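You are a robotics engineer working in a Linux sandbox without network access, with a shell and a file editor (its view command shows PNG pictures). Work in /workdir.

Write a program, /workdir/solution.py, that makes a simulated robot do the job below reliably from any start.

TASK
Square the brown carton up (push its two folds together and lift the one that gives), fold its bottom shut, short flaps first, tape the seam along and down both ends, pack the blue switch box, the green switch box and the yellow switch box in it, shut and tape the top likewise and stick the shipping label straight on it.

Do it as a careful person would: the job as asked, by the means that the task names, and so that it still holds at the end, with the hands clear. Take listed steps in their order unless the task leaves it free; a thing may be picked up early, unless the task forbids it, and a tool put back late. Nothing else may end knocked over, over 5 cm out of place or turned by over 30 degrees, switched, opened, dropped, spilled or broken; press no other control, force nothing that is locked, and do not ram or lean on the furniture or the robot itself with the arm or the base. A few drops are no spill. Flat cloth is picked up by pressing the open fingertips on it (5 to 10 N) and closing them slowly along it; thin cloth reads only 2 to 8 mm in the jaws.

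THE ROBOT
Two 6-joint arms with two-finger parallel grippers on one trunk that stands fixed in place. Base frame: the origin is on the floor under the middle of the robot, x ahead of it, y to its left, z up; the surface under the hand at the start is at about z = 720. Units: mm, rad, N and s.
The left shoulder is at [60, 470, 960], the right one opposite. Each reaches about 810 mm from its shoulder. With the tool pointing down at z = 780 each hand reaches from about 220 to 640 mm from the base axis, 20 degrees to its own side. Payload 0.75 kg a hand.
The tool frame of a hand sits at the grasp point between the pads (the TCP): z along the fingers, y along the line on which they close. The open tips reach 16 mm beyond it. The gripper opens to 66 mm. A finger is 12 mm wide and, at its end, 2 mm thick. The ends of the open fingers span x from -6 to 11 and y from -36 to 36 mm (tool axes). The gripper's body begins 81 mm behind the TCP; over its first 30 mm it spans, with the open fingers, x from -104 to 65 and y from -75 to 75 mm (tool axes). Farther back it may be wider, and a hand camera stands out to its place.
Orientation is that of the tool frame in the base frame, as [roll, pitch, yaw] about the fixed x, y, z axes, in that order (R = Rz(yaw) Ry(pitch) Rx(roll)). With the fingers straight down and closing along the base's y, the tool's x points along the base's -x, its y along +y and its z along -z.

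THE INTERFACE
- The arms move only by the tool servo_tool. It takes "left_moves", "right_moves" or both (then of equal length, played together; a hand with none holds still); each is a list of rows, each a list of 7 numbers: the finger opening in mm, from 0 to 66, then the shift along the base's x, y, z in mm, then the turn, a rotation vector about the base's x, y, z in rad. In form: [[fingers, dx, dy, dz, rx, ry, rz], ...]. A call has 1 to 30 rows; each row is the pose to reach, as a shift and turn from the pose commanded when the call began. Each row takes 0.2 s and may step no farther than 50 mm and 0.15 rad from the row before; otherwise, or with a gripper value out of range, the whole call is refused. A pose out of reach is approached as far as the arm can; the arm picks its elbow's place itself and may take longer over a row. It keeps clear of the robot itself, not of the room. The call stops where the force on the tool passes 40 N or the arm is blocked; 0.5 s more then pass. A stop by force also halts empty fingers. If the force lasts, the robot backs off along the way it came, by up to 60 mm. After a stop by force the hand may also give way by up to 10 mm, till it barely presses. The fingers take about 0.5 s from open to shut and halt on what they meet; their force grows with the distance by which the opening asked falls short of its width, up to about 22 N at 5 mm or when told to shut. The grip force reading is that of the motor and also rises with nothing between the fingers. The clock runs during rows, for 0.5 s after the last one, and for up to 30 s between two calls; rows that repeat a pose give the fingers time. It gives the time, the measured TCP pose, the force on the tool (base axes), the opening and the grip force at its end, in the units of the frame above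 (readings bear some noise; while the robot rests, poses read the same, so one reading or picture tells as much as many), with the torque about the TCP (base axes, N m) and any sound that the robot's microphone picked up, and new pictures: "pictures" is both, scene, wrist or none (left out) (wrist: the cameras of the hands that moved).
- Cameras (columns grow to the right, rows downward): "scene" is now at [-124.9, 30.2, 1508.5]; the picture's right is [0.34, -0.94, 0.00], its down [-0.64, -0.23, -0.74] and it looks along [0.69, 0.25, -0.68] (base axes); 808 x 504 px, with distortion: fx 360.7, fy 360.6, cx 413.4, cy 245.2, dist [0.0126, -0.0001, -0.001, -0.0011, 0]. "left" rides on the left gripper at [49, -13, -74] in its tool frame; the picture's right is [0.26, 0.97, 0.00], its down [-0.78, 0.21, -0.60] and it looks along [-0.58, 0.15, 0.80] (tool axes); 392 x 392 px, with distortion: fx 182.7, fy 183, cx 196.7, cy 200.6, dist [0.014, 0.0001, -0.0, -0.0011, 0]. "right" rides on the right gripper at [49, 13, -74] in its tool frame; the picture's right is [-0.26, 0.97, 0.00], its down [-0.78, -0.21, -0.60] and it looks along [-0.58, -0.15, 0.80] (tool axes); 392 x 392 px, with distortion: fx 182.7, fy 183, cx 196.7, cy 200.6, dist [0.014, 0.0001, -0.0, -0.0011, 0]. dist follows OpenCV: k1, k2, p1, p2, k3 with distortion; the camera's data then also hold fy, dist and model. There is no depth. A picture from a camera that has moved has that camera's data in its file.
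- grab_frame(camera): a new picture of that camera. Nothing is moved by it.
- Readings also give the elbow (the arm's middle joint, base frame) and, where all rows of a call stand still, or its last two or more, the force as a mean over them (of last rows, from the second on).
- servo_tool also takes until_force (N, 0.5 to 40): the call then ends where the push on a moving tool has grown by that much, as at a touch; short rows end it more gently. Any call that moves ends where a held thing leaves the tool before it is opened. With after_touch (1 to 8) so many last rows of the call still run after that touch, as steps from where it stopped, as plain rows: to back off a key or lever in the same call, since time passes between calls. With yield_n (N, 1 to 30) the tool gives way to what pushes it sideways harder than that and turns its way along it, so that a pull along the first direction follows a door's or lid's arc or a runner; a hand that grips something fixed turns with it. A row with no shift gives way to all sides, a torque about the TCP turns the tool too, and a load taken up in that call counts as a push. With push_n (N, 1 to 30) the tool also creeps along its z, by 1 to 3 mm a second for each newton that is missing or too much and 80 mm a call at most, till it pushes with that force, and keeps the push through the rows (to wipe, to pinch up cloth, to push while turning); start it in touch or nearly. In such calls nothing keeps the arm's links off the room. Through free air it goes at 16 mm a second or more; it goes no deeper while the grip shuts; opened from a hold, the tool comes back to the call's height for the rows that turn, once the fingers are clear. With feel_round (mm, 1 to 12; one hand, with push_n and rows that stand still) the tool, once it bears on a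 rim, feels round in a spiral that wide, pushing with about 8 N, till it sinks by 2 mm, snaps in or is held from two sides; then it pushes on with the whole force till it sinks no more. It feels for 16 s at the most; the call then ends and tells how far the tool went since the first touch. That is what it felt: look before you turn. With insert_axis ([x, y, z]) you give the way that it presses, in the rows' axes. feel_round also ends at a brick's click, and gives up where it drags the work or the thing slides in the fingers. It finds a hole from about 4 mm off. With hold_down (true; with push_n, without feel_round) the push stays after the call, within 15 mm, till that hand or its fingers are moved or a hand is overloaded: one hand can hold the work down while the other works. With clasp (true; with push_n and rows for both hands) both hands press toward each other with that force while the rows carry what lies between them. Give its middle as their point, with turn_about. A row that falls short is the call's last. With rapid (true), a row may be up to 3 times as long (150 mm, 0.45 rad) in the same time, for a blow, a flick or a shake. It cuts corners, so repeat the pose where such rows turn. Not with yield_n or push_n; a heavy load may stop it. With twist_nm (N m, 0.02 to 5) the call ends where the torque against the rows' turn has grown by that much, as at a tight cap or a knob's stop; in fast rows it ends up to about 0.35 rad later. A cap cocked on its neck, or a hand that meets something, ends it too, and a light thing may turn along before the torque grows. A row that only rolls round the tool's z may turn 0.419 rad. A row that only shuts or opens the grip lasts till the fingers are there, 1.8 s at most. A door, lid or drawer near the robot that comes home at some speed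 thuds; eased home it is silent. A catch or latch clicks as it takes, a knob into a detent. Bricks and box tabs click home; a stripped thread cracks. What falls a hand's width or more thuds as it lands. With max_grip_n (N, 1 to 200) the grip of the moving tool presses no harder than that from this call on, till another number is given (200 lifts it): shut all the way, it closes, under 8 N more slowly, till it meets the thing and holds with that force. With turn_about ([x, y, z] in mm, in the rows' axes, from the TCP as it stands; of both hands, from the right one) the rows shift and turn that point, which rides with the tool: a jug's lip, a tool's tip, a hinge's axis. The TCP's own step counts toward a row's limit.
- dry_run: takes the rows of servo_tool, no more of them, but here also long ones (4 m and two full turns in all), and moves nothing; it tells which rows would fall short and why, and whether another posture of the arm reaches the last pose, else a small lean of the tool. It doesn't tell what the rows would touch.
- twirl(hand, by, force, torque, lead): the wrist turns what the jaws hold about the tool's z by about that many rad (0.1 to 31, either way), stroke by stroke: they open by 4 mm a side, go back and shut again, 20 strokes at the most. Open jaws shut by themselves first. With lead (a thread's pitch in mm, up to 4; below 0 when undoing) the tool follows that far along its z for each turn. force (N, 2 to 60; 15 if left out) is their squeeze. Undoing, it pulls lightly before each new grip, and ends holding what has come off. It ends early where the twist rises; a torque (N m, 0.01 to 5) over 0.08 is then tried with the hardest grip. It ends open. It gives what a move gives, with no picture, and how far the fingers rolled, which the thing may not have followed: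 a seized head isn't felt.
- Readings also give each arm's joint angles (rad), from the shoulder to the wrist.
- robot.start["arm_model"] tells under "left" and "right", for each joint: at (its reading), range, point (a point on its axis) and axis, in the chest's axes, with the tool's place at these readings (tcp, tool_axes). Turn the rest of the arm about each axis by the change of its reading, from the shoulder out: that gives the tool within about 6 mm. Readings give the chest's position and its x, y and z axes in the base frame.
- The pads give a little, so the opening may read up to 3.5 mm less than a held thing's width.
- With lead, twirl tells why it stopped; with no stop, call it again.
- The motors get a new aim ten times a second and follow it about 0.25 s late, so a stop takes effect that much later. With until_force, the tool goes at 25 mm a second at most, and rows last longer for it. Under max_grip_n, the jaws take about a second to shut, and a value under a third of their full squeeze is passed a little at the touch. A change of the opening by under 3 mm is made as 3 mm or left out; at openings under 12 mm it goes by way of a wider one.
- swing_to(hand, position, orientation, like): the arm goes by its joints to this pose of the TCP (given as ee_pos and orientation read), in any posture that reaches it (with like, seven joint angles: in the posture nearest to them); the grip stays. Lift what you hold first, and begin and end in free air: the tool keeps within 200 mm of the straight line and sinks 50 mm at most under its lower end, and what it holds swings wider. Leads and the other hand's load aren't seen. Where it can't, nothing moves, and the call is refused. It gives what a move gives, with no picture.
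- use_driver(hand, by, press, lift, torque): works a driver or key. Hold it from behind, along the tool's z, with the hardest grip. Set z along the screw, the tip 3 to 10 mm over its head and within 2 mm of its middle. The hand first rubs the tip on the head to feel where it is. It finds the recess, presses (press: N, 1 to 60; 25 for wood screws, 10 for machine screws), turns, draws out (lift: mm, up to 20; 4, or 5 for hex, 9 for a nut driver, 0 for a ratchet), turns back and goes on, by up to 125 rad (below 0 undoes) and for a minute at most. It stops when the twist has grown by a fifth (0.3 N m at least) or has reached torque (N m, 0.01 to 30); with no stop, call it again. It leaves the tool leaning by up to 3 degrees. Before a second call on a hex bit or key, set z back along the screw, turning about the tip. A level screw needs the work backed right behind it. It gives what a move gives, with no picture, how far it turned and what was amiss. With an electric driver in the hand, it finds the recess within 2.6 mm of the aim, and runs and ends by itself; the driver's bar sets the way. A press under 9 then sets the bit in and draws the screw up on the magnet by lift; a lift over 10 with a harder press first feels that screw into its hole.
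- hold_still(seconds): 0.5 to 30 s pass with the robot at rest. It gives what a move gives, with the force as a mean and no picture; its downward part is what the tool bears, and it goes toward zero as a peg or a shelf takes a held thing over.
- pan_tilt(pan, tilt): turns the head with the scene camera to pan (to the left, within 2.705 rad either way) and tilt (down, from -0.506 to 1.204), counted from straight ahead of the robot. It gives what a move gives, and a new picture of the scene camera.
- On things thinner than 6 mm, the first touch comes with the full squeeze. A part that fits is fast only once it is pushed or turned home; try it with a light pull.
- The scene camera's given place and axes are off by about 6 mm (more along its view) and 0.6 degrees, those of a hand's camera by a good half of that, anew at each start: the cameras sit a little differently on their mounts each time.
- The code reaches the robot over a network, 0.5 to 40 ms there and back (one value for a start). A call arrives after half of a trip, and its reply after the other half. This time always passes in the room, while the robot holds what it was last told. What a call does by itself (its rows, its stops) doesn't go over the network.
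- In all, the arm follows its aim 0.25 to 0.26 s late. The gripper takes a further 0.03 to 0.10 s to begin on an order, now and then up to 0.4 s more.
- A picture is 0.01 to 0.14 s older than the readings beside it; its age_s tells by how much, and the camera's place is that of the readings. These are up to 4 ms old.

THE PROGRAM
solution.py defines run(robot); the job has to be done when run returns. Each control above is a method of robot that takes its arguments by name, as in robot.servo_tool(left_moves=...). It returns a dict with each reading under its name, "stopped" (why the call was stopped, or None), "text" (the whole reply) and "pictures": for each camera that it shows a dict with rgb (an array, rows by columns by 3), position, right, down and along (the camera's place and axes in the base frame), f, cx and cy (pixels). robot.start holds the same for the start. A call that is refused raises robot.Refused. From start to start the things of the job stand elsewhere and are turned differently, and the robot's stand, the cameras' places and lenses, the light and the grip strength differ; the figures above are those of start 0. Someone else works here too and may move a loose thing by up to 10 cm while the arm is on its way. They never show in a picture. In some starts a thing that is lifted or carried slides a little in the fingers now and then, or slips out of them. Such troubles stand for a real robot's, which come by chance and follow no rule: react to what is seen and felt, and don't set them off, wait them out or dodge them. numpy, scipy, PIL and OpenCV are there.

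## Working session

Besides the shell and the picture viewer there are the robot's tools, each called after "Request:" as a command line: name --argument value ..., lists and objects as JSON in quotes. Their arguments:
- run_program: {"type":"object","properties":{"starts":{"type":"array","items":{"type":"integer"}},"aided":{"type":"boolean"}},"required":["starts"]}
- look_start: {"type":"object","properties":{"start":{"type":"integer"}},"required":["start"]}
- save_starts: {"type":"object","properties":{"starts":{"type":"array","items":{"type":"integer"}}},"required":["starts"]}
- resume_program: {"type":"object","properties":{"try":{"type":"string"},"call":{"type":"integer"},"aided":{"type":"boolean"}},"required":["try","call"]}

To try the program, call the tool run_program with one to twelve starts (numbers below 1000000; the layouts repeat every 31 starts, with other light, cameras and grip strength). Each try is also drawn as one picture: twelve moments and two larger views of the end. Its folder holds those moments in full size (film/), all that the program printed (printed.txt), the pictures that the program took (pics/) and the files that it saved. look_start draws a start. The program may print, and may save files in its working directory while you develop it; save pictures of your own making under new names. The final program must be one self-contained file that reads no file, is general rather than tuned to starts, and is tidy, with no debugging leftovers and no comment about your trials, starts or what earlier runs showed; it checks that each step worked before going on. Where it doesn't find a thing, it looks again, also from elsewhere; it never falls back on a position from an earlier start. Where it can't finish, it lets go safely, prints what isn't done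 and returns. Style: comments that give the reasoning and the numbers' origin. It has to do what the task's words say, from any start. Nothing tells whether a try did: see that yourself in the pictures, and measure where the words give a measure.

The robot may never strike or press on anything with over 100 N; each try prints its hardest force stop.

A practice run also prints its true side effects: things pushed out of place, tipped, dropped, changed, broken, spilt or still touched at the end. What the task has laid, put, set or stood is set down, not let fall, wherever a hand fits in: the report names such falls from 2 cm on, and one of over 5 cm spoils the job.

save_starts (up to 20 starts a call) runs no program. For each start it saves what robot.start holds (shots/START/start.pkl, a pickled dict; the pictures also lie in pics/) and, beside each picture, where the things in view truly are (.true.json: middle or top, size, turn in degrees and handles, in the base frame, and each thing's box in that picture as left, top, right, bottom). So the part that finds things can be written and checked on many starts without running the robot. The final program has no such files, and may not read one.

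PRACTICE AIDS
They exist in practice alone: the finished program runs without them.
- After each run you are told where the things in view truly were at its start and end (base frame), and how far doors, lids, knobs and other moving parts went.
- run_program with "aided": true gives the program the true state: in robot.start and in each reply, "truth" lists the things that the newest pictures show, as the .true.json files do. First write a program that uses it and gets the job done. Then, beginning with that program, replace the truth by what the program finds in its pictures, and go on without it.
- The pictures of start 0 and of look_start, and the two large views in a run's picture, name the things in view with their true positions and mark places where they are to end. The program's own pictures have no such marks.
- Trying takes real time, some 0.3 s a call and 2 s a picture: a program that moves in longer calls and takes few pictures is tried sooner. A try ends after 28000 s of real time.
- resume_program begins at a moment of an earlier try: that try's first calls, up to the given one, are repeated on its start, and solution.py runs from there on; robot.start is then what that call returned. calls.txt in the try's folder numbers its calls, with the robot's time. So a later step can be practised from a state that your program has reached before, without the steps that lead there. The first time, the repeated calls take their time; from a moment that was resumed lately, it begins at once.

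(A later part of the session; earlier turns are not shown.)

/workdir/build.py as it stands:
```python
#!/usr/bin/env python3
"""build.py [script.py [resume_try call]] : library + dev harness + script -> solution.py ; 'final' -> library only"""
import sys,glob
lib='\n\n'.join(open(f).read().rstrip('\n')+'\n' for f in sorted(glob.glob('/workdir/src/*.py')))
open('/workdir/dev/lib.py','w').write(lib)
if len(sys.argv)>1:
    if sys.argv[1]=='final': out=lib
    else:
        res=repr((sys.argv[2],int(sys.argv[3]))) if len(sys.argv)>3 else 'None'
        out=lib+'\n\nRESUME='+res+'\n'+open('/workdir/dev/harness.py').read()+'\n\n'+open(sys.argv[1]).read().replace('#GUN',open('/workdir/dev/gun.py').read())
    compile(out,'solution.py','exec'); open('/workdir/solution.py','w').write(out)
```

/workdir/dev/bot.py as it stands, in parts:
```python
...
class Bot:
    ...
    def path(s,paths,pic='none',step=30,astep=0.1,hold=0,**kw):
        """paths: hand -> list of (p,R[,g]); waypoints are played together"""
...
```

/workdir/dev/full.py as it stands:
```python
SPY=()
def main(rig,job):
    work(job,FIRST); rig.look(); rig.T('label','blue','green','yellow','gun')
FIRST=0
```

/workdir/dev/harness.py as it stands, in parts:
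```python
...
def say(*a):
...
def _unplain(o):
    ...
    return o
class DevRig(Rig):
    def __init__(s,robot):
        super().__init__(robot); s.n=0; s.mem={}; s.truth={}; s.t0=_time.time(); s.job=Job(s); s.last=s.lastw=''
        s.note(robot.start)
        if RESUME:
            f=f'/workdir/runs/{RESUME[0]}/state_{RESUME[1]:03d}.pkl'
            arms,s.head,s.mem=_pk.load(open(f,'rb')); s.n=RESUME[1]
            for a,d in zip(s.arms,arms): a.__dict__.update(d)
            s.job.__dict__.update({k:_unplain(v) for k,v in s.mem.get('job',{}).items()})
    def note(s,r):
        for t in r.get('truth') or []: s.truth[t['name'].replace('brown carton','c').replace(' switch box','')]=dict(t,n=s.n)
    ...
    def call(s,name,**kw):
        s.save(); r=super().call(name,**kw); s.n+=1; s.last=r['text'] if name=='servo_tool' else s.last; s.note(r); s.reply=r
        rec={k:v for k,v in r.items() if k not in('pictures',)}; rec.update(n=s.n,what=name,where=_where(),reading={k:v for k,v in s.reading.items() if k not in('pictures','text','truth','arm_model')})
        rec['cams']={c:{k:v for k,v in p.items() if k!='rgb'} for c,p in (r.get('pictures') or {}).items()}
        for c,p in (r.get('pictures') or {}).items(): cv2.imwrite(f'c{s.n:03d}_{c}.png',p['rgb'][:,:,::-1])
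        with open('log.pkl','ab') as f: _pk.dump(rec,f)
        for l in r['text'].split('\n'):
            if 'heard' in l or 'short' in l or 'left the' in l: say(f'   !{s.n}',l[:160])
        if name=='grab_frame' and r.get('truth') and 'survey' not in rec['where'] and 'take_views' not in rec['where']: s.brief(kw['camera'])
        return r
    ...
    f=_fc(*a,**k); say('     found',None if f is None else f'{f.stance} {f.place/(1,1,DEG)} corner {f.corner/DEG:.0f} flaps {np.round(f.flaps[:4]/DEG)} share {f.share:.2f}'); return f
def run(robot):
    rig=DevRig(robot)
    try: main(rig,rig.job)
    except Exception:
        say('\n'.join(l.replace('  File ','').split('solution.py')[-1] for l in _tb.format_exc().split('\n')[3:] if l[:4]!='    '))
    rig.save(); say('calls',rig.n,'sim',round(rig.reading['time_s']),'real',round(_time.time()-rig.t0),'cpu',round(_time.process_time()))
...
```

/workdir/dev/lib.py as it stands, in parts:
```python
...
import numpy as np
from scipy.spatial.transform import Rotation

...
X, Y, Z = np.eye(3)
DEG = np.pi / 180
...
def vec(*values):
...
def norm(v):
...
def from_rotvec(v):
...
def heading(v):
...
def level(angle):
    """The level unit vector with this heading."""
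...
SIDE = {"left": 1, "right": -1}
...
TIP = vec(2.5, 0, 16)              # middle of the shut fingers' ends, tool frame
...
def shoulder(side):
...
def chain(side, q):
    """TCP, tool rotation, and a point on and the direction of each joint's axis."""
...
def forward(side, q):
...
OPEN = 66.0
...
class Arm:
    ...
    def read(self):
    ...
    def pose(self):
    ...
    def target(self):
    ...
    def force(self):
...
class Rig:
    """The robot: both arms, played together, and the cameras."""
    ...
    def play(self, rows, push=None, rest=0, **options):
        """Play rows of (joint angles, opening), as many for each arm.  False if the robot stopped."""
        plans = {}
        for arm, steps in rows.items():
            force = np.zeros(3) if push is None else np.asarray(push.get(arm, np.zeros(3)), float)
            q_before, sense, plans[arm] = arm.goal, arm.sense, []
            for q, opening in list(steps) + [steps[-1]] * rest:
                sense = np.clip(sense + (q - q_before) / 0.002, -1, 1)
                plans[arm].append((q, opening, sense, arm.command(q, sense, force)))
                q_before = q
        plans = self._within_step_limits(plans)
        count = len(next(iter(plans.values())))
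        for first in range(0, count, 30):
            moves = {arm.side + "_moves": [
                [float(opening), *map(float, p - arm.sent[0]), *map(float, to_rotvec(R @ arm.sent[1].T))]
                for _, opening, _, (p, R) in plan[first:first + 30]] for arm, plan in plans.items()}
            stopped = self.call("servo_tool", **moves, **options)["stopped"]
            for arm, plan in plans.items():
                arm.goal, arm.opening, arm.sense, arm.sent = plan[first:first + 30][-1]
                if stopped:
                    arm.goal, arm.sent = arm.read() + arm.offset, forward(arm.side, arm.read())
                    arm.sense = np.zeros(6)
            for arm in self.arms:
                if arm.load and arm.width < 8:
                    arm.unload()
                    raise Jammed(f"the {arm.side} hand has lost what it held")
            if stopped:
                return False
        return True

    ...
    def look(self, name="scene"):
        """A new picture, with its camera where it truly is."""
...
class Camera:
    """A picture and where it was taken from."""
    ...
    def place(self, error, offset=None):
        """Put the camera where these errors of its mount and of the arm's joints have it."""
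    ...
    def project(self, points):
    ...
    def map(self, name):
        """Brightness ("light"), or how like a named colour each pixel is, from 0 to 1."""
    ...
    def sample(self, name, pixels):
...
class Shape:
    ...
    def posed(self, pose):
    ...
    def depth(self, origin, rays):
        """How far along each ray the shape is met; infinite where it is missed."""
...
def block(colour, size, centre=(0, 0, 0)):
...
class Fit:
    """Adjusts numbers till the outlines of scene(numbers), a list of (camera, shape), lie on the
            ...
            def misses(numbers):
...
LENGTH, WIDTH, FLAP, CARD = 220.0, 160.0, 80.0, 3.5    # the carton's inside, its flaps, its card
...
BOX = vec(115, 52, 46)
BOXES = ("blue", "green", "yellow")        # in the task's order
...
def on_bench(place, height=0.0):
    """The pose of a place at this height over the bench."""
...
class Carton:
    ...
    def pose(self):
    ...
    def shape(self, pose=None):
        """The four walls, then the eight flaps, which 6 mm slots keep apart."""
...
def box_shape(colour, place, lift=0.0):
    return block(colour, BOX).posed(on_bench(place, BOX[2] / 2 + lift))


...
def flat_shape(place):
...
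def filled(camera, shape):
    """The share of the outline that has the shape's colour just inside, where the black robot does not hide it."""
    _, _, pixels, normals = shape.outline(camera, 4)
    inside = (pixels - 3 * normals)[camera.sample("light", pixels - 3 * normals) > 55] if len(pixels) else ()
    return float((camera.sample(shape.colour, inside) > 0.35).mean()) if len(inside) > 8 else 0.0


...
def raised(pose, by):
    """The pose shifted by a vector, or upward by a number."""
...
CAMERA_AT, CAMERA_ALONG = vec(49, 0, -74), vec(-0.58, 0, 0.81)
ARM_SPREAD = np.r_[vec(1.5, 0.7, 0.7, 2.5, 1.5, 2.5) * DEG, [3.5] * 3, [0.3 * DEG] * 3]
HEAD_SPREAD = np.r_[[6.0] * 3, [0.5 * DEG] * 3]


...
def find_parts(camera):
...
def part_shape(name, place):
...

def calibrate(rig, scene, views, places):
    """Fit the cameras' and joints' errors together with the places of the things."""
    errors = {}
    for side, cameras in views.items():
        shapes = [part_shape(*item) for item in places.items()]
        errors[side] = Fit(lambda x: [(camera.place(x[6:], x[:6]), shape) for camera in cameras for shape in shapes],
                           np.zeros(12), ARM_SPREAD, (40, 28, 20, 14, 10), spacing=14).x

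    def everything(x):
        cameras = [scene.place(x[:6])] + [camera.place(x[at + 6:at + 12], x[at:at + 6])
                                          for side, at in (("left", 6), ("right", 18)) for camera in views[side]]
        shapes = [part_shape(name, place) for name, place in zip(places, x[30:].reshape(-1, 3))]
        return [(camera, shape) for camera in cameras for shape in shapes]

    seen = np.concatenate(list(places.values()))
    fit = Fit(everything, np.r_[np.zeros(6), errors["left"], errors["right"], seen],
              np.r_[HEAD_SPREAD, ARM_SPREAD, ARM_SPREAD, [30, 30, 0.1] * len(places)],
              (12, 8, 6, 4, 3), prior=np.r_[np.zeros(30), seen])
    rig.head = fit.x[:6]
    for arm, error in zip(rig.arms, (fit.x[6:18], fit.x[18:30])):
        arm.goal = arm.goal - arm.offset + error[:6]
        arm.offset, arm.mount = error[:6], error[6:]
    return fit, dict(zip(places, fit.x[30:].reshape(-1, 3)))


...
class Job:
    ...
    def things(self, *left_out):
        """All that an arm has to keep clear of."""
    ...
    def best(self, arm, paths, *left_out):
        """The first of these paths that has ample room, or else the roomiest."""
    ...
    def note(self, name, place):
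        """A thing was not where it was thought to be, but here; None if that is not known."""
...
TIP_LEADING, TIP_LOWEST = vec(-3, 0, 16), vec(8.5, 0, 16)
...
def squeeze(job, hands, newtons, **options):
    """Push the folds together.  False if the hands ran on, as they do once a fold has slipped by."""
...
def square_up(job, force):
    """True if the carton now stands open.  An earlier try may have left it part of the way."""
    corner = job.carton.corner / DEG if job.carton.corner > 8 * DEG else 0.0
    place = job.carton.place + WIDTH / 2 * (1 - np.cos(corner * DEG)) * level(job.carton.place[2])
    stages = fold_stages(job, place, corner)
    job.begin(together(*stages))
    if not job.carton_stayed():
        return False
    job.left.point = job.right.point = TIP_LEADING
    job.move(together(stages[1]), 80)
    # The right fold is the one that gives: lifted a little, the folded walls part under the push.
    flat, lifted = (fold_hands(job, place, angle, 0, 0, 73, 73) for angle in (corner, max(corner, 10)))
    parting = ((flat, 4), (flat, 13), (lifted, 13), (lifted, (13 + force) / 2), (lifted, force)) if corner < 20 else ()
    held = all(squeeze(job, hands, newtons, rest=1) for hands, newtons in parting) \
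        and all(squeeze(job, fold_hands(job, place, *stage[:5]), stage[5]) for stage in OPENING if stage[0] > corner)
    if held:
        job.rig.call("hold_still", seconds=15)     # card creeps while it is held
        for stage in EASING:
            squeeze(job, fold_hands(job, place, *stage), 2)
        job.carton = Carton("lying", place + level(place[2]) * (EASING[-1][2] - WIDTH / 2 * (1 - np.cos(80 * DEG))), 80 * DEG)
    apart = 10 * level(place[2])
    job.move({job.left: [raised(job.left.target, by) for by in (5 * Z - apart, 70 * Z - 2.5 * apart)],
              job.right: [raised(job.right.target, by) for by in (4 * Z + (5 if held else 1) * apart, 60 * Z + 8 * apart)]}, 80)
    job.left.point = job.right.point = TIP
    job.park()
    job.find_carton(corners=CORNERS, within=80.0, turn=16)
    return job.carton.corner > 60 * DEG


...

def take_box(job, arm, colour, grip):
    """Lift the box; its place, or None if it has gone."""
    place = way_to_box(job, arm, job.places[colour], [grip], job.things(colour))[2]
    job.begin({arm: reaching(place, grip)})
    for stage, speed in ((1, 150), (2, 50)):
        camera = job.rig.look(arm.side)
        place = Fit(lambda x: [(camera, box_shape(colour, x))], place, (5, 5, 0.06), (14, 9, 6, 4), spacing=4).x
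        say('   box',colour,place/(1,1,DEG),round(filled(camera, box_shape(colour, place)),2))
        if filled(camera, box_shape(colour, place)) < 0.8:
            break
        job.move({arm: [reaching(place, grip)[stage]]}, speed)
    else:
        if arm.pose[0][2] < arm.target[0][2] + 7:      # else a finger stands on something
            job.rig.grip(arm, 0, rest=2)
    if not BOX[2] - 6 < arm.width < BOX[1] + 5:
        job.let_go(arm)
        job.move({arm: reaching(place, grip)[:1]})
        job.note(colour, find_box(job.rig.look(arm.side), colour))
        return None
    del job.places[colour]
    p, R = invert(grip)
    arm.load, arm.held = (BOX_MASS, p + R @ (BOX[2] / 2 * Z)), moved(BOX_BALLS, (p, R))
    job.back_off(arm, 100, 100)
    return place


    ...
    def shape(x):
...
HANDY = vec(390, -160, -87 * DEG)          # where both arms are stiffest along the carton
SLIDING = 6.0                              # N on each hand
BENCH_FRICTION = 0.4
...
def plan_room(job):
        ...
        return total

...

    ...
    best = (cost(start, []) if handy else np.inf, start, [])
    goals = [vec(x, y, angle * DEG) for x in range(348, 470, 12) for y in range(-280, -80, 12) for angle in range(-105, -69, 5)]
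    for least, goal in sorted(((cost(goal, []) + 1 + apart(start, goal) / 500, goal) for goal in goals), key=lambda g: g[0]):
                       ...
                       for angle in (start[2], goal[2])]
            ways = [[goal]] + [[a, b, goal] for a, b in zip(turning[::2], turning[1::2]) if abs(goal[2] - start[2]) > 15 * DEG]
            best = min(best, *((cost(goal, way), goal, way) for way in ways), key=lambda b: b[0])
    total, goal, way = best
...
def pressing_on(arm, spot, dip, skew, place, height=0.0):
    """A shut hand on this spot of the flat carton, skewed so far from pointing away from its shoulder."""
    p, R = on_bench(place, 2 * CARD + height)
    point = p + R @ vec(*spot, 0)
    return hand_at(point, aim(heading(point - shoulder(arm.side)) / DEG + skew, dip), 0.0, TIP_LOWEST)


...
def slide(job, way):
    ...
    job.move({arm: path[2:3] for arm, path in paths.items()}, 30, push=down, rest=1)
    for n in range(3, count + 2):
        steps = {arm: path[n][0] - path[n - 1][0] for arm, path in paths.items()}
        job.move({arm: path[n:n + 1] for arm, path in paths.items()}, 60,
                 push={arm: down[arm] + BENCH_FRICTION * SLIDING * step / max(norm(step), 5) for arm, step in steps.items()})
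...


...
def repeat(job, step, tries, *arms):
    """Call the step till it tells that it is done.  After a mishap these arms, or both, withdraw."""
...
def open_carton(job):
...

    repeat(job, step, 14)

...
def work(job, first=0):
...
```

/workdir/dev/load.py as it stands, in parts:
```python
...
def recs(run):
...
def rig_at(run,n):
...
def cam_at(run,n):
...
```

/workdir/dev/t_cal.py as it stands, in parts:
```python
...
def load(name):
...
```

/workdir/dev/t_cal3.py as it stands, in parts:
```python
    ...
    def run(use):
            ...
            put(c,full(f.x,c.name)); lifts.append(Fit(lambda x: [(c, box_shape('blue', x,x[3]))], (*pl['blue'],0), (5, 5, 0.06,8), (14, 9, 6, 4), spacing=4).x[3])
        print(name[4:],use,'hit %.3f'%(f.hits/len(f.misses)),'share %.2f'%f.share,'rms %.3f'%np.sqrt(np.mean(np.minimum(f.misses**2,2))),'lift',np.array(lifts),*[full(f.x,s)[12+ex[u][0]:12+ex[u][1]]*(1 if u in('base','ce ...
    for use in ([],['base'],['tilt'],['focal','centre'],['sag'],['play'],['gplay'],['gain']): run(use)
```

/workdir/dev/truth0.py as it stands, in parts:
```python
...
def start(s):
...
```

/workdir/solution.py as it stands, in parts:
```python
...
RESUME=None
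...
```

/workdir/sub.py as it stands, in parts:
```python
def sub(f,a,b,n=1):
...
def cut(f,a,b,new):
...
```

View /workdir/v/b.png

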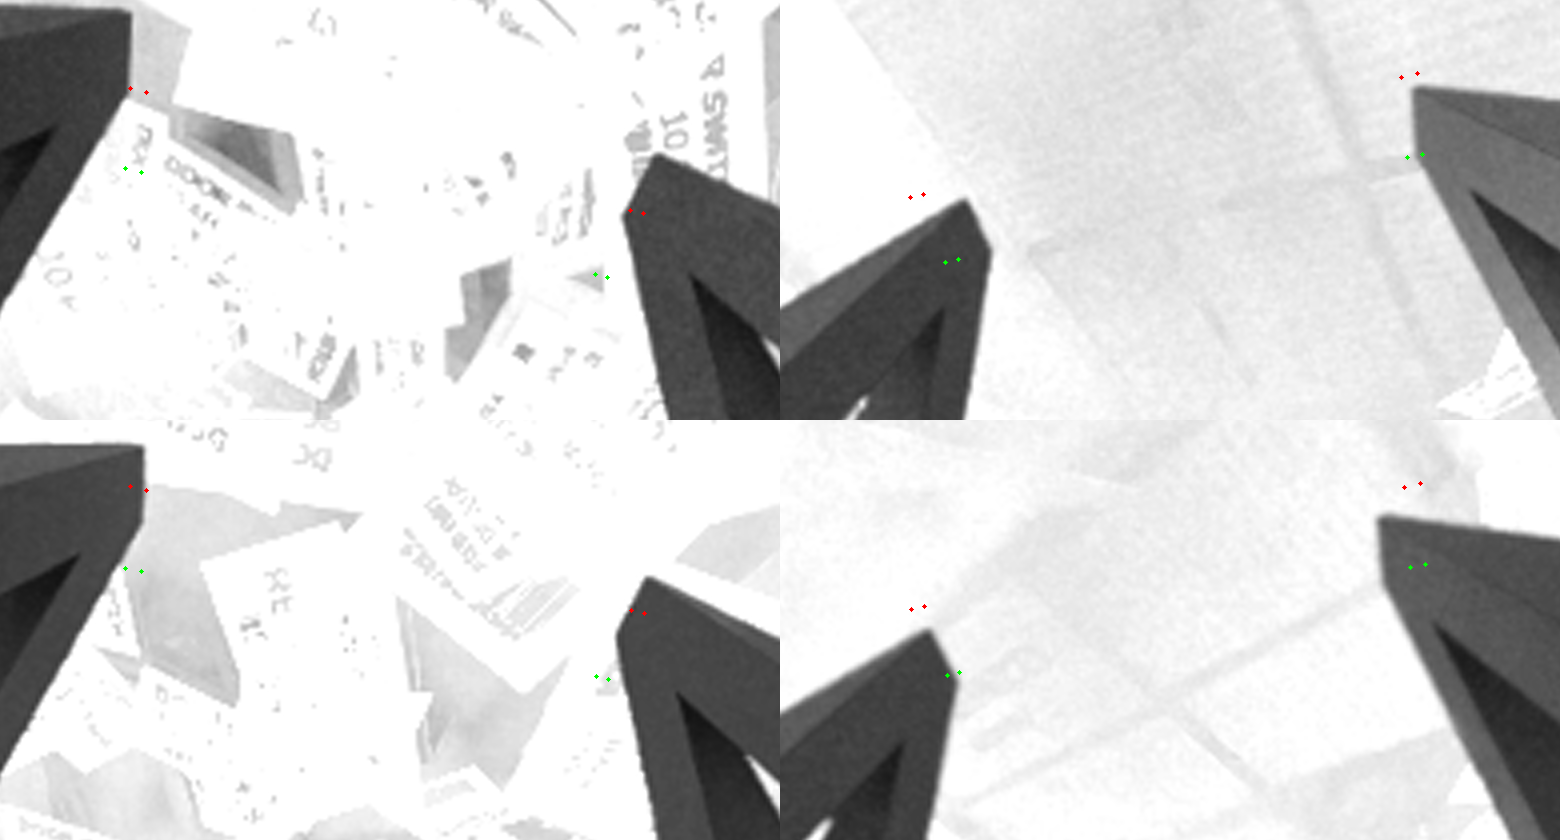

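```bash
cd /workdir; cat > dev/t_tips.py <<'E'
import sys; sys.path.insert(0,'/workdir/dev')
from load import *
from scipy.optimize import least_squares
def contours(light):
    big=cv2.resize(cv2.GaussianBlur(light,(0,0),0.5),None,fx=4,fy=4,interpolation=cv2.INTER_LINEAR)
    dark=np.median(np.r_[light[270:300,20:50].ravel(),light[270:300,-50:-20].ravel()])
    m=(big<min(110,0.5*(60+np.median(light)))).astype(np.uint8); m[:4*90]=0; m[4*240:]=0
    m=cv2.morphologyEx(m,cv2.MORPH_OPEN,np.ones((5,5),np.uint8))
    cs=[(c[:,0]+.5)/4-.5 for c in cv2.findContours(m,cv2.RETR_EXTERNAL,cv2.CHAIN_APPROX_NONE)[0]]
    cs=sorted(cs,key=len)[-2:]
    return sorted(cs,key=lambda c:c[:,0].mean())
def tips(cam,light,geo=(-3,8.5,33,16)):
    cs=contours(light); p0,R0=cam.in_tool
    corners=np.array([[(x,s*geo[2],geo[3]) for x in geo[:2]] for s in (-1,1)])
    def miss(x):
        cam.p,cam.R=p0+x[:3],from_rotvec(x[3:]*DEG)@R0; out=[]
        px=cam.project(corners); a=heading(px[1,0]-px[0,0])
        for k,(c,s) in enumerate(zip(cs,(1,-1))):
            d=np.array([level(a+(0 if s>0 else np.pi)-s*t*DEG)[:2] for t in (-10,10,30,50,70)])
            out+=list((px[k]@d.T).max(0)-(c@d.T).max(0))
        return np.r_[out,x[3:]*1.0]
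    r=least_squares(miss,np.zeros(6)); return r.x,r.fun[:10]
if __name__=='__main__':
    for side in SIDE:
        E=[];M=[];G=[]
        for s in range(31):
            st=pickle.load(open(f'/workdir/shots/{s}/start.pkl','rb'))
            class B: start=st
            rig=Rig(B); cam=Camera(st['pictures'][side],rig,side)
            try: x,m=tips(cam,cam.map('light'))
            except Exception as e: continue
            if np.abs(m).max()<2.5: E.append(x);M.append(m);G.append(cam.in_tool[0])
        E=np.array(E);M=np.array(M); np.set_printoptions(precision=2)
        print(side,len(E),'mean',E.mean(0),'sd',E.std(0),'\n miss',M.mean(0),M.std(0),'given',np.mean(G,0),np.std(G,0))
    for name in ('077_start9','077_start12','077_start19','077_start22'):
        R=recs(name); ns=[n for n,r in R.items() if 'take_views' in r['where'] and r['what']=='grab_frame']; rig=rig_at(name,44)
        for side in SIDE:
            cams=[c for c in (cam_at(name,n) for n in ns) if c.name==side]
            x,m=tips(cams[0],np.max([c.map('light') for c in cams],0)); e=getattr(rig,side).mount
            print(name,side,x,'survey',e[:3],e[3:]/DEG,'miss %.1f'%np.abs(m).max(),np.std([c.in_tool[0] for c in cams],0))
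E
python3 dev/t_tips.py
```

```text
left 0 mean nan sd nan 
 miss nan nan given nan nan
right 22 mean [ 0.45  0.04  0.1   0.09  0.   -0.17] sd [3.3  1.99 4.94 0.2  0.03 0.42] 
 miss [ 0.67 -0.42 -0.37  0.03  0.35  0.22 -0.3   0.07  0.14 -0.06] [0.2  0.09 0.11 0.08 0.11 0.71 0.59 0.3  0.19 0.49] given [ 48.36  12.83 -73.98] [0.52 0.36 0.69]
077_start9 left [-10.3    1.84   3.04   0.12  -0.02  -0.15] survey [-6.86  1.18 -0.75] [-0.03 -0.09 -0.01] miss 0.8 [0.71 0.75 0.38]
077_start9 right [ 4.37 -2.69 -4.7  -0.01 -0.    0.11] survey [ 4.73 -2.01 -6.43] [ 0.05  0.12 -0.06] miss 0.6 [0.22 0.33 0.16]
077_start12 left [-5.7   0.32  1.3  -0.13  0.03  0.18] survey [-5.22  0.95 -3.79] [ 0.17 -0.01 -0.03] miss 0.9 [0.52 0.27 0.44]
077_start12 right [ 4.73  2.84 -2.53 -0.01  0.01  0.06] survey [ 4.57  1.11 -3.19] [-0.5  -0.07  0.03] miss 0.7 [0.31 0.17 0.17]
077_start19 left [-3.42  2.34  5.78  0.08 -0.03 -0.04] survey [-0.54  2.97 -0.22] [ 0.08 -0.36  0.01] miss 0.8 [0.82 0.39 0.46]
077_start19 right [-0.27 -1.38  3.86  0.1   0.02 -0.13] survey [-1.46 -0.9   2.53] [ 0.18  0.27 -0.05] miss 0.8 [0.37 0.27 0.18]
077_start22 left [ 3.11 -2.01 -3.67  0.   -0.01 -0.1 ] survey [ 3.28 -1.96 -7.07] [-0.24 -0.15 -0.03] miss 0.7 [0.38 0.58 0.35]
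077_start22 right [-4.94  0.59  8.52  0.2   0.06 -0.34] survey [-6.33 -0.35  8.86] [-0.24  0.17  0.01] miss 0.8 [0.25 0.15 0.23]/workdir/dev/t_tips.py:34: RuntimeWarning: Mean of empty slice.
  print(side,len(E),'mean',E.mean(0),'sd',E.std(0),'\n miss',M.mean(0),M.std(0),'given',np.mean(G,0),np.std(G,0))
numpy/_core/_methods.py:144: RuntimeWarning: invalid value encountered in scalar divide
  ret = ret.dtype.type(ret / rcount)
numpy/_core/_methods.py:222: RuntimeWarning: Degrees of freedom <= 0 for slice
  ret = _var(a, axis=axis, dtype=dtype, out=out, ddof=ddof,
numpy/_core/_methods.py:180: RuntimeWarning: invalid value encountered in divide
  arrmean = um.true_divide(arrmean, div, out=arrmean,
numpy/_core/_methods.py:214: RuntimeWarning: invalid value encountered in scalar divide
  ret = ret.dtype.type(ret / rcount)
numpy/_core/fromnumeric.py:3860: RuntimeWarning: Mean of empty slice.
  return _methods._mean(a, axis=axis, dtype=dtype,
```

```bash
cd /workdir; cat > dev/t_cal4.py <<'E'
import sys; sys.path.insert(0,'/workdir/dev')
from load import *
from t_tips import tips
import lib
lib.say=lambda *a:0
def grav(side,q):
    p,R,points,axes=chain(side,q); t=np.zeros(6)
    for kg,c,j in [(0.25,0.3*points[1]+0.7*points[2],2),(0.33,0.4*points[2]+0.6*points[3],3),(0.48,points[3]+R@vec(-10,0,90),6)]:
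        t[:j]+=(np.cross(c-points,-9.81*kg*Z)*axes).sum(1)[:j]/1000
    return t
ex={'base':(0,3,5.),'tilt':(3,6,.01),'focal':(6,7,.01),'centre':(7,9,2),'sag':(9,15,.01),'play':(15,21,.005),'gplay':(21,27,.005),'gain':(27,33,.01)}
for name in sys.argv[1:]:
    R=recs(name); ns=[n for n,r in R.items() if 'take_views' in r['where'] and r['what']=='grab_frame']
    cams=[cam_at(name,n) for n in ns]; rig=rig_at(name,44)
    val=[cam_at(name,n) for n,r in R.items() if 'take_box' in r['where'] and r['what']=='grab_frame'][:2]
    sl=[n for n,r in R.items() if r['where'].endswith('slide') and r['what']=='servo_tool'][1:2]
    pl=dict(rig.mem['job']['places']); pl={k:pl[k] for k in BOXES}; pl['carton']=rig.mem['job']['carton'][1]['place']
    mt={s:tips([c for c in cams if c.name==s][0],np.max([c.map('light') for c in cams if c.name==s],0))[0][:3] for s in SIDE}
    for c in cams+val:
        c.g=grav(c.name,c.joints); c.dir=getattr(c.rig,c.name).sense; c.f0=c.focal.copy(); c.c0=c.centre.copy()
    def put(c,e):
        k=e[12:]; side=c.name
        c.place(e[6:12],e[:6]+k[9:15]*c.g+k[15:21]*c.dir+k[21:27]*np.tanh(c.g/.05)+k[27:33]*(c.joints-vec(.7,.3,1.5,0,1.3,0))); Rr=from_rotvec(k[3:6]); c.p=shoulder(side)+Rr@(c.p-shoulder(side))+k[:3]; c.R=Rr@c.R
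        c.focal=c.f0*(1+k[6]); c.centre=c.c0+k[7:9]; return c
    def run(use,pin):
        free=list(range(12))+[12+i for u in use for i in range(*ex[u][:2])]; m=len(free); sp=np.r_[ARM_SPREAD,[ex[u][2] for u in use for i in range(*ex[u][:2])]]
        pr=np.zeros(2*m)
        if pin: sp[6:9]=0.3; pr[6:9]=mt['left']; pr[m+6:m+9]=mt['right']
        def full(x,side):
            e=np.zeros(45); e[free]=x[:m] if side=='left' else x[m:2*m]; return e
        def scene(x):
            sh=[part_shape(n,p) for n,p in zip(pl,x[2*m:].reshape(-1,3))]
            return [(put(c,full(x,c.name)),h) for c in cams for h in sh]
        x0=np.concatenate([np.r_[a.offset,a.mount,np.zeros(m-12)] for a in rig.arms]+list(pl.values()))
        f=Fit(scene,x0,np.r_[sp,sp,[3,3,.02]*4],(6,5,4,3,3),prior=np.r_[pr,x0[2*m:]],spacing=10)
        lifts=[]
        for c in val:
            put(c,full(f.x,c.name)); lifts.append(Fit(lambda x: [(c, box_shape('blue', x,x[3]))], (*pl['blue'],0), (5, 5, 0.06,8), (14, 9, 6, 4), spacing=4).x[3])
        zs=[]
        for n in sl:
            r=rig_at(name,n)
            for a in r.arms:
                p,Rr=forward(a.side,a.read()+full(f.x,a.side)[:6]); t=p+Rr@TIP_LOWEST
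                zs.append((t[2]-(1000-1000*flat_shape(pl['carton']).depth(vec(*t[:2],1000),-1000*Z[None])[0]),a.force[2]))
        k=np.cumsum([0]+[len(q[0]) for q in f.matches]); bias=[[np.median(np.concatenate([f.misses[k[i]:k[i+1]] for i in range(64) if cams[i//4].name==s and i%4==j])) for j in range(4)] for s in SIDE]
        print(name[4:],use,pin,'hit %.3f'%(f.hits/len(f.misses)),'rms %.3f'%np.sqrt(np.mean(np.minimum(f.misses**2,2))),'lift',np.array(lifts),'touch',np.ravel(zs),'bias',np.ravel(bias),*[full(f.x,s)[12+ex[u][0]:12+ex[u][1]]*(1 if u in('base','centre') else 1000) for u in use for s in SIDE],flush=True)
    run([],0)
    for use in ([],['base'],['focal'],['sag'],['gain']): run(use,1)
E
(python3 dev/t_cal4.py 077_start9 077_start19 > /tmp/o1 &  python3 dev/t_cal4.py 077_start12 077_start22 > /tmp/o2; wait); cat /tmp/o1 /tmp/o2
```

```text
start9 [] 0 hit 0.917 rms 0.599 lift [-4.5 -4.1] touch [] bias [ 0.6  0.2  0.1 -0.   0.6  0.8  0.2 -0. ]
start9 [] 1 hit 0.903 rms 0.642 lift [-3.6 -3.3] touch [] bias [0.8 0.4 0.3 0.1 0.5 0.7 0.3 0. ]
start9 ['base'] 1 hit 0.906 rms 0.641 lift [-3.8 -3.4] touch [] bias [0.8 0.4 0.3 0.1 0.5 0.7 0.3 0. ] [-1.4  0.9 -0.2] [-0.6  0.1  1.2]
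start9 ['focal'] 1 hit 0.920 rms 0.607 lift [-4.9 -4.8] touch [] bias [ 0.6  0.3  0.3 -0.   0.6  0.6  0.2 -0.1] [-10.4] [-7.2]
start9 ['sag'] 1 hit 0.904 rms 0.622 lift [-3.5 -3.4] touch [] bias [ 0.8  0.4  0.3  0.   0.5  0.6  0.3 -0. ] [ 0.   1.2 -2.1 10.6 17.3  0.2] [ 0.  -0.1 -4.6  4.4  4.1 -0.9]
start9 ['gain'] 1 hit 0.932 rms 0.576 lift [-4.3 -4.7] touch [] bias [ 0.7  0.3  0.2 -0.   0.5  0.4  0.1 -0. ] [12.2 15.   8.6 -4.6  1.8  1.5] [ 0.9  7.4  5.1 -1.2  0.6 -1.5]
start19 [] 0 hit 0.915 rms 0.588 lift [-1.7 -1. ] touch [-2.2 14.1  0.6 35.9] bias [ 0.7  0.3 -0.1 -0.   0.6  0.5 -0.3 -0. ]
start19 [] 1 hit 0.865 rms 0.661 lift [-2.1 -1.5] touch [ 1.7 14.1  1.1 35.9] bias [ 1.3  0.6  0.4  0.   0.6  0.5 -0.3 -0. ]
start19 ['base'] 1 hit 0.875 rms 0.661 lift [-2.1 -1.4] touch [ 0.8 14.1  1.5 35.9] bias [ 1.   0.6  0.3  0.   0.5  0.4 -0.3 -0. ] [1.3 2.3 1.5] [-0.5 -0.4 -0.7]
start19 ['focal'] 1 hit 0.878 rms 0.643 lift [-2.5 -1.9] touch [ 0.  14.1  0.8 35.9] bias [ 1.   0.5  0.2 -0.   0.5  0.5 -0.3 -0. ] [-8.5] [-2.1]
start19 ['sag'] 1 hit 0.896 rms 0.627 lift [-2.6 -1.6] touch [ 2.3 14.1  2.2 35.9] bias [ 1.2  0.6  0.3  0.   0.6  0.5 -0.3 -0. ] [ 0.   0.4 -1.1  2.7 12.5  0.5] [ 0.  -0.7  7.2 13.1  0.6  0.6]
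start19 ['gain'] 1 hit 0.924 rms 0.580 lift [-2.5 -1.7] touch [ 5.7 14.1  0.7 35.9] bias [ 0.9  0.5  0.1 -0.   0.5  0.5 -0.2 -0. ] [11.8 12.8  8.4 -2.6  2.1  2.3] [ 5.1 -2.3 -1.3 -9.2  0.2  1.5]
start12 [] 0 hit 0.922 rms 0.570 lift [-5.  -4.3] touch [-1.5 13.4  0.6 26.4] bias [ 0.9  0.4  0.1 -0.   0.6  0.8  0.1  0. ]
start12 [] 1 hit 0.895 rms 0.622 lift [-5.3 -4.6] touch [ 1.5 13.4  0.6 26.4] bias [ 1.1  0.5  0.6 -0.   0.6  0.8  0.2  0. ]
start12 ['base'] 1 hit 0.918 rms 0.601 lift [-5.3 -4.6] touch [-1.8 13.4  1.1 26.4] bias [ 1.   0.6  0.4 -0.   0.6  0.8  0.1  0. ] [0.4 0.4 3.8] [ 0.5 -0.6 -0.5]
start12 ['focal'] 1 hit 0.899 rms 0.619 lift [-5.8 -5.2] touch [ 1.1 13.4 -0.2 26.4] bias [ 1.1  0.5  0.5 -0.1  0.7  0.8  0.2 -0. ] [-2.3] [-3.4]
start12 ['sag'] 1 hit 0.903 rms 0.606 lift [-5.2 -4.7] touch [ 6.1 13.4 -0.9 26.4] bias [ 1.2  0.4  0.5 -0.   0.6  0.8  0.2  0. ] [ 0.   0.7  3.1 13.6  4.9  2.8] [ 0.   0.1 -3.   3.8 -1.2 -3.3]
start12 ['gain'] 1 hit 0.914 rms 0.582 lift [-5.8 -5.7] touch [ 4.6 13.4  0.7 26.4] bias [ 1.1  0.4  0.3 -0.1  0.5  0.8  0.1  0. ] [ 9.5  8.5  2.7 -8.  -0.7  1.8] [-0.1  5.6  4.5 -1.4  2.   0.5]
start22 [] 0 hit 0.944 rms 0.532 lift [] touch [-0.5 16.6  0.6 31.2] bias [ 0.9  0.5  0.  -0.   0.4  0.3  0.4 -0.1]
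start22 [] 1 hit 0.905 rms 0.574 lift [] touch [ 1.1 16.6  0.1 31.2] bias [ 1.   0.7  0.1 -0.   0.3  0.3  0.4 -0.1]
start22 ['base'] 1 hit 0.931 rms 0.546 lift [] touch [-1.4 16.6  1.4 31.2] bias [ 1.   0.8  0.1 -0.   0.4  0.4  0.3 -0.1] [0.9 0.7 3. ] [-0.  -0.  -1.7]
start22 ['focal'] 1 hit 0.909 rms 0.568 lift [] touch [ 0.9 16.6  0.9 31.2] bias [ 1.   0.6  0.1 -0.   0.3  0.4  0.4 -0.1] [-1.] [4.2]
start22 ['sag'] 1 hit 0.917 rms 0.560 lift [] touch [ 4.6 16.6 -0.1 31.2] bias [ 1.   0.7  0.1 -0.   0.5  0.3  0.3 -0. ] [0.  0.9 2.1 0.2 2.6 1.6] [ 0.  -0.   0.3 10.2  0.8 -0.9]
start22 ['gain'] 1 hit 0.917 rms 0.546 lift [] touch [ 2.6 16.6 -0.2 31.2] bias [ 0.9  0.7  0.1 -0.   0.4  0.3  0.3 -0. ] [ 4.   4.8  1.  -0.3 -0.1  0.8] [-0.4 -2.9 -4.  -5.3 -3.4 -0.4]
```

```bash
cd /workdir; python3 - <<'E'
s=open('dev/t_cal4.py').read()
s=s.replace("sh=[part_shape(n,p) for n,p in zip(pl,x[2*m:].reshape(-1,3))]","sh=[part_shape(n,p) if n=='carton' else block(n,BOX+x[-6:-3]+x[-3+i]).posed(on_bench(p,23+x[-4]/2)) for i,(n,p) in enumerate(zip(pl,x[2*m:-6].reshape(-1,3)))]")
s=s.replace("+list(pl.values()))","+list(pl.values())+[np.zeros(6)])").replace("[3,3,.02]*4]","[3,3,.02]*4,[4]*3,[1]*3]")
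s=s.replace("'bias',np.ravel(bias),","'size',f.x[-6:],").replace("    run([],0)\n","").replace("([],['base'],['focal'],['sag'],['gain'])","([],['sag'],['gain'])")
open('dev/t_cal5.py','w').write(s)
E
(python3 dev/t_cal5.py 077_start9 077_start19 > /tmp/o1 &  python3 dev/t_cal5.py 077_start12 077_start22 > /tmp/o2; wait); cat /tmp/o1 /tmp/o2
```

```text
start9 [] 1 hit 0.946 rms 0.530 lift [-3.9 -3.5] touch [] size [-2.1 -1.1  0.  -0.9 -0.3  0. ]
start9 ['sag'] 1 hit 0.958 rms 0.511 lift [-3.4 -3.3] touch [] size [-1.8 -1.1 -0.3 -0.8 -0.2  0.1] [ 0.   0.6 -5.3  7.8 11.4 -0.7] [ 0.  -0.4 -4.6 -0.7  2.2 -0.1]
start9 ['gain'] 1 hit 0.950 rms 0.493 lift [-3.9 -4.3] touch [] size [-1.7 -0.9 -0.  -0.9 -0.2  0.1] [ 6.5  8.5  4.9 -3.8 -0.3  0.2] [-0.3  5.5  5.   1.   1.1 -1.6]
start19 [] 1 hit 0.949 rms 0.504 lift [-2.2 -1.5] touch [ 1.  14.1  1.1 35.9] size [-2.9 -0.9  0.5 -0.8 -0.4  0.4]
start19 ['sag'] 1 hit 0.971 rms 0.454 lift [-2.6 -1.5] touch [-0.1 14.1  2.1 35.9] size [-2.8 -1.   0.  -0.7 -0.4  0.5] [ 0.   0.1 -2.2  1.8  7.3 -1.1] [ 0.  -1.2  9.2 11.3 -1.5  0.2]
start19 ['gain'] 1 hit 0.970 rms 0.441 lift [-2.4 -1.4] touch [ 2.  14.1  0.3 35.9] size [-2.8 -1.  -0.1 -0.7 -0.3  0.6] [ 3.8  5.8  4.3 -1.6  0.2  0.7] [ 3.7 -6.2 -2.6 -6.6  0.8  1.6]
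start12 [] 1 hit 0.967 rms 0.450 lift [-5.5 -4.8] touch [ 0.8 13.4  0.4 26.4] size [-2.6 -1.3 -0.6 -0.7 -0.3  0.4]
start12 ['sag'] 1 hit 0.971 rms 0.441 lift [-5.3 -4.8] touch [ 3.4 13.4 -1.9 26.4] size [-2.4 -1.4 -0.6 -0.7 -0.3  0.3] [ 0.   0.4  1.7 10.4  2.2 -0.2] [ 0.  -0.4 -2.3 -0.3 -2.  -3.3]
start12 ['gain'] 1 hit 0.972 rms 0.430 lift [-5.8 -5.6] touch [ 1.4 13.4  0.2 26.4] size [-2.4 -1.3 -0.4 -0.8 -0.3  0.3] [ 0.5  0.9 -1.2 -4.3 -2.  -0.8] [0.  3.8 4.5 0.4 2.1 0.2]
start22 [] 1 hit 0.973 rms 0.408 lift [] touch [ 0.9 16.6  0.3 31.2] size [-2.7 -1.6 -0.6 -0.2 -0.2  1. ]
start22 ['sag'] 1 hit 0.975 rms 0.396 lift [] touch [ 3.9 16.6  0.6 31.2] size [-2.6 -1.6 -0.5 -0.2 -0.2  1. ] [ 0.   0.7  2.3 -0.9  1.9  0.7] [ 0.  -0.   0.9  8.3  3.8 -0.4]
start22 ['gain'] 1 hit 0.974 rms 0.394 lift [] touch [ 1.4 16.6  0.4 31.2] size [-2.7 -1.6 -0.5 -0.2 -0.2  1. ] [-0.2  0.8 -1.1  0.9 -1.2 -0.2] [ 0.7 -1.8 -3.3 -4.6 -3.8  0.1]
```

```bash
cd /workdir; cat sub.py; python3 - <<'E'
from sub import *
sub('a_geom.py','from scipy.spatial','from scipy.optimize import least_squares\nfrom scipy.spatial')
sub('d_things.py','''    return block(colour, BOX).posed(on_bench(place, BOX[2] / 2 + lift))''','''    """A box as far as its colour reaches in the pictures."""
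    return block(colour, BOX - (3, 1.4, 0.3)).posed(on_bench(place, BOX[2] / 2 + lift))''')
sub('g_survey.py','''ARM_SPREAD = np.r_[vec(1.5, 0.7, 0.7, 2.5, 1.5, 2.5) * DEG, [3.5] * 3, [0.3 * DEG] * 3]
HEAD_SPREAD = np.r_[[6.0] * 3, [0.5 * DEG] * 3]
''','''FINGER_ENDS = np.array([[(x, y, TIP[2]) for x in (-3, 8.5)] for y in (-OPEN / 2, OPEN / 2)])      # their corners
JOINT_SPREAD = vec(1.5, 0.7, 0.7, 2.5, 1.5, 2.5) * DEG
HEAD_SPREAD = np.r_[[6.0] * 3, [0.5 * DEG] * 3]
''')
cut('g_survey.py','def calibrate(','    rig.head = fit.x[:6]','''def find_mount(cameras):
    """What is known of a hand's errors before the things are looked at, and how surely.  Where its
    camera sits shows in the open fingers' ends, which alone are dark in all its pictures."""
    light = np.percentile([camera.map("light") for camera in cameras], 85, axis=0).astype(np.float32)
    dark = cv2.resize(cv2.GaussianBlur(light, (0, 0), 0.5), None, fx=4, fy=4) < 0.5 * np.median(light)
    dark = (np.argwhere(cv2.morphologyEx(dark.astype(np.uint8), cv2.MORPH_OPEN, np.ones((7, 7))))[:, ::-1] + 0.5) / 4 - 0.5
    camera, given = cameras[0], np.mean([camera.in_tool[0] for camera in cameras], 0)

    def ends(shift):
        camera.p, camera.R = given + shift, camera.in_tool[1]
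        return camera.project(FINGER_ENDS)

    # Each finger is measured by how far it reaches in directions from inward to forward.
    expected = ends(np.zeros(3)).mean(1)
    across = heading(expected[1] - expected[0])
    ways = [np.array([level(inward + s * turn * DEG)[:2] for turn in (0, 20, 40, 60)]).T for inward, s in ((across, -1), (across + np.pi, 1))]
    fingers = [dark[np.linalg.norm(dark - end, axis=1) < 50] for end in expected]
    shift, spread = np.zeros(3), 4.0
    if min(map(len, fingers)):
        reaches = [(finger @ way).max(0) for finger, way in zip(fingers, ways)]
        fit = least_squares(lambda x: np.ravel([(end @ way).max(0) for end, way in zip(ends(x), ways)]) - np.ravel(reaches), shift)
        say('   mount',fit.x,round(np.abs(fit.fun).max(),1))
        if np.abs(fit.fun).max() < 2:
            shift, spread = fit.x, 0.4
    return np.r_[np.zeros(6), shift, np.zeros(3)], np.r_[JOINT_SPREAD, [spread] * 3, [0.3 * DEG] * 3]


def calibrate(rig, scene, views, places):
    """Fit the cameras' and joints' errors together with the places of the things."""
    shapes = [part_shape(*item) for item in places.items()]
    priors, spreads = zip(*(find_mount(views[side]) for side in SIDE))
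    errors = [Fit(lambda x: [(camera.place(x[6:], x[:6]), shape) for camera in views[side] for shape in shapes],
                  prior, spread, (40, 28, 20, 14, 10), spacing=14).x for side, prior, spread in zip(SIDE, priors, spreads)]

    def everything(x):
        cameras = [scene.place(x[:6])] + [camera.place(x[at + 6:at + 12], x[at:at + 6])
                                          for side, at in (("left", 6), ("right", 18)) for camera in views[side]]
        shapes = [part_shape(name, place) for name, place in zip(places, x[30:].reshape(-1, 3))]
        return [(camera, shape) for camera in cameras for shape in shapes]

    seen = np.concatenate(list(places.values()))
    fit = Fit(everything, np.concatenate([np.zeros(6), *errors, seen]), np.concatenate([HEAD_SPREAD, *spreads, [30, 30, 0.1] * len(places)]),
              (12, 8, 6, 4, 3), prior=np.concatenate([np.zeros(6), *priors, seen]))
''')
sub('e_find.py','''    inside = (pixels - 3 * normals)[camera.sample("light", pixels - 3 * normals) > 55] if len(pixels) else ()
    return float((camera.sample(shape.colour, inside) > 0.35).mean()) if len(inside) > 8 else 0.0''','''    inside = pixels[:, None] - normals[:, None] * vec(2, 4, 6)[:, None]
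    inside = inside[(camera.sample("light", inside) > 55).all(1)] if len(pixels) else ()
    return float((camera.sample(shape.colour, inside) > 0.35).any(1).mean()) if len(inside) > 8 else 0.0''')
sub('m_pack.py','''        if filled(camera, box_shape(colour, place)) < 0.8:''','''        if filled(camera, box_shape(colour, place)) < 0.7:''')
E
cat > dev/t_cal6.py <<'E'
import sys; sys.path.insert(0,'/workdir/dev')
from load import *
import lib
lib.say=print
for name in sys.argv[1:]:
    R=recs(name); ns=[n for n,r in R.items() if 'take_views' in r['where'] and r['what']=='grab_frame']
    cams=[cam_at(name,n) for n in ns]; rig=rig_at(name,39); sc=cam_at(name,40)
    fit,pl=calibrate(rig,sc,{s:[c for c in cams if c.name==s] for s in SIDE},find_parts(sc))
    T={t['name'].split()[0]:t for t in R[40]['truth']}
    print(name,round(fit.share,2),fit.x[:3],[pl[k][:2]-T[k]['centre'][:2] for k in BOXES])
    for n in [n for n,r in R.items() if 'take_box' in r['where'] and r['what']=='grab_frame'][:2]:
        c=cam_at(name,n); a=getattr(rig,c.name); c.place(a.mount,a.offset)
        f=Fit(lambda x: [(c, box_shape('blue', x,x[3]))], (*pl['blue'],0), (5, 5, 0.06,8), (14, 9, 6, 4), spacing=4); print('  box',(f.x-(*pl['blue'],0))/(1,1,DEG,1),filled(c,box_shape('blue',f.x)))
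    for n in [n for n,r in R.items() if r['where'].endswith('slide') and r['what']=='servo_tool'][1:2]:
        r=rig_at(name,n)
        for a,b in zip(r.arms,rig.arms):
            p,Rr=forward(a.side,a.read()+b.offset); t=p+Rr@TIP_LOWEST
            print('  touch %.1f'%(t[2]-(1000-1000*flat_shape(pl['carton']).depth(vec(*t[:2],1000),-1000*Z[None])[0])),end='')
        print()
E
python3 build.py; (python3 dev/t_cal6.py 077_start9 077_start19 > /tmp/o1 &  python3 dev/t_cal6.py 077_start12 077_start22 > /tmp/o2; wait); cat /tmp/o1 /tmp/o2
```

```text
def sub(f,a,b,n=1):
    s=open('/workdir/src/'+f).read(); assert a in s,(f,a); open('/workdir/src/'+f,'w').write(s.replace(a,b) if n==0 else s.replace(a,b,n))
def cut(f,a,b,new):
    s=open('/workdir/src/'+f).read(); i=s.index(a); j=s.index(b,i) if b else len(s); open('/workdir/src/'+f,'w').write(s[:i]+new+s[j:])
   mount [-9.4  2.6  4. ] 0.6
   mount [ 4.1 -3.  -3.5] 0.7
077_start9 0.55 [ 2.4 -0.8 -4.8] [array([0. , 2.4]), array([-1.1,  2.3]), array([-2.5,  2.3])]
  box [ 0.9  0.6 -0.1 -0.4] 1.0
  box [ 1.8 -0.6 -0.4 -1. ] 1.0
   mount [-4.   2.9  5.7] 0.7
   mount [-0.5 -1.2  3.6] 0.6
077_start19 0.58 [10.4 -1.6 -5.2] [array([4.7, 1.4]), array([3.2, 1.3]), array([2.2, 2.5])]
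  box [-1.1  0.3  0.3  1.8] 1.0
  box [-0.9  0.   0.3  0.6] 1.0
  touch 0.9  touch 0.7
   mount [-6.   0.7  1. ] 0.5
   mount [ 4.4  2.8 -2.3] 0.5
077_start12 0.6 [ 9.8 -1.6 -8.3] [array([3.8, 4.4]), array([2.8, 5.6]), array([2.6, 4.5])]
  box [-0.5  2.6  0.1 -0.5] 1.0
  box [ 0.2  1.3  0.1 -1.7] 1.0
  touch 0.9  touch 0.6
   mount [ 3.  -2.  -3.7] 0.4
   mount [-4.8  0.4  8.1] 0.8
077_start22 0.63 [ 8.8  1.1 -8.6] [array([3.6, 0. ]), array([2.2, 1.3]), array([0.4, 0.6])]
  touch 1.1  touch 0.2
```

```bash
cd /workdir; python3 - <<'E'
from sub import *
sub('o_room.py','''    p, R = on_bench(place, 2 * CARD + height)
''','''    p, R = on_bench(place, np.interp(spot[0], (-190, -30), (7.7, 13.4)) + height)      # its folded walls gape a little
''')
sub('o_room.py','''    for n in range(3, count + 2):
        steps = {arm: path[n][0] - path[n - 1][0] for arm, path in paths.items()}
''','''    # Each millimetre by which the card is not where it was thought would change the push by 3 N.
    paths = {arm: [raised(pose, arm.pose[0][2] - arm.target[0][2]) for pose in path] for arm, path in paths.items()}
    for n in range(3, count + 2):
        steps = {arm: path[n][0] - path[n - 1][0] for arm, path in paths.items()}
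''')
sub('o_room.py','''for a, b in zip(turning[::2], turning[1::2]) if abs(goal[2] - start[2]) > 15 * DEG]''','''for a, b in zip(turning[::2], turning[1::2])
                               if abs(goal[2] - start[2]) > 15 * DEG and a[0] >= min(start[0], NEAREST)]''')
sub('o_room.py','for x in range(348, 470, 12)','for x in range(NEAREST, 470, 12)')
sub('o_room.py','SLIDING = 6.0 ','NEAREST = 348                              # x of its middle; nearer, it would overhang the bench too far\nSLIDING = 6.0 ')
sub('i_square.py','''    parting = ((flat, 4), (flat, 13), (lifted, 13), (lifted, (13 + force) / 2), (lifted, force)) if corner < 20 else ()
''','''    parting = ((flat, 13), (lifted, 13), (lifted, (13 + force) / 2), (lifted, force)) if corner < 20 else ()
    squeeze(job, flat, 4, rest=1)
''')
sub('p_run.py','repeat(job, step, 14)','repeat(job, step, 20)')
s=open('src/p_run.py').read()
s+='''

def run(robot):
    work(Job(Rig(robot)))
'''
open('src/p_run.py','w').write(s)
s=open('dev/harness.py').read()
a=s.index("        if RESUME:"); b=s.index("    def note(s,r)")
s=s[:a]+'''        s.first=0
        if robot.start['time_s']>0:
            d,s.n=_find_resume(robot.start); say('resumed',d,s.n)
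            arms,s.head,s.mem=_pk.load(open(f'{d}/state_{s.n:03d}.pkl','rb'))
            for a,e in zip(s.arms,arms): a.__dict__.update(e)
            s.job.__dict__.update({k:_unplain(v) for k,v in s.mem.get('job',{}).items()})
            s.first=[int(l.split()[2]) for l in open(d+'/log.txt') if l.startswith('== STEP') and int(l.split()[-1])<=s.n][-1]
'''+s[b:]
s=s.replace("class DevRig(Rig):",'''def _find_resume(st):
    key=lambda r:np.r_[r['time_s']/50,r['left_joint angles'],r['right_joint angles']]; best=(9e9,)
    for d in sorted(_glob.glob('/workdir/runs/*'))[::-1][:60]:
        if _os.path.exists(d+'/idx.txt'):
            for row in np.loadtxt(d+'/idx.txt',ndmin=2):
                e=np.abs(row[1:]-key(st)).sum()
                if e<best[0]-1e-3 and _os.path.exists(f'{d}/state_{int(row[0]):03d}.pkl'): best=(e,d,int(row[0]))
    say('match',round(best[0],4)); return best[1:]
class DevRig(Rig):''')
s=s.replace("        with open('log.pkl','ab')","        with open('idx.txt','a') as f: print(s.n,s.reading['time_s']/50,*s.reading['left_joint angles'],*s.reading['right_joint angles'],file=f)\n        with open('log.pkl','ab')")
open('dev/harness.py','w').write(s)
open('dev/full.py','w').write('''SPY=()
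LAST=99
def main(rig,job):
    global STEPS
    STEPS=STEPS[:LAST+1]
    work(job,rig.first); rig.look(); rig.T('label','blue','green','yellow','gun')
''')
open('build.py','w').write('''#!/usr/bin/env python3
"""build.py [script.py [NAME=VALUE ...]] : library + dev harness + script -> solution.py ; 'final' -> library only, without say()"""
import sys,glob,re
lib='\\n\\n'.join(open(f).read().rstrip('\\n')+'\\n' for f in sorted(glob.glob('/workdir/src/*.py')))
open('/workdir/dev/lib.py','w').write(lib)
if len(sys.argv)>1:
    if sys.argv[1]=='final':
        out=''.join(l for l in lib.splitlines(True) if not re.match(r'\\s*(.*; )?say\\(',l))
    else:
        out=lib+'\\n\\n'+open('/workdir/dev/harness.py').read()+'\\n\\n'+open(sys.argv[1]).read()+'\\n'.join(sys.argv[2:])+'\\n'
    compile(out,'solution.py','exec'); open('/workdir/solution.py','w').write(out)
''')
E
python3 build.py dev/full.py LAST=2; tail -8 solution.py
```

```text
SPY=()
LAST=99
def main(rig,job):
    global STEPS
    STEPS=STEPS[:LAST+1]
    work(job,rig.first); rig.look(); rig.T('label','blue','green','yellow','gun')
LAST=2
```

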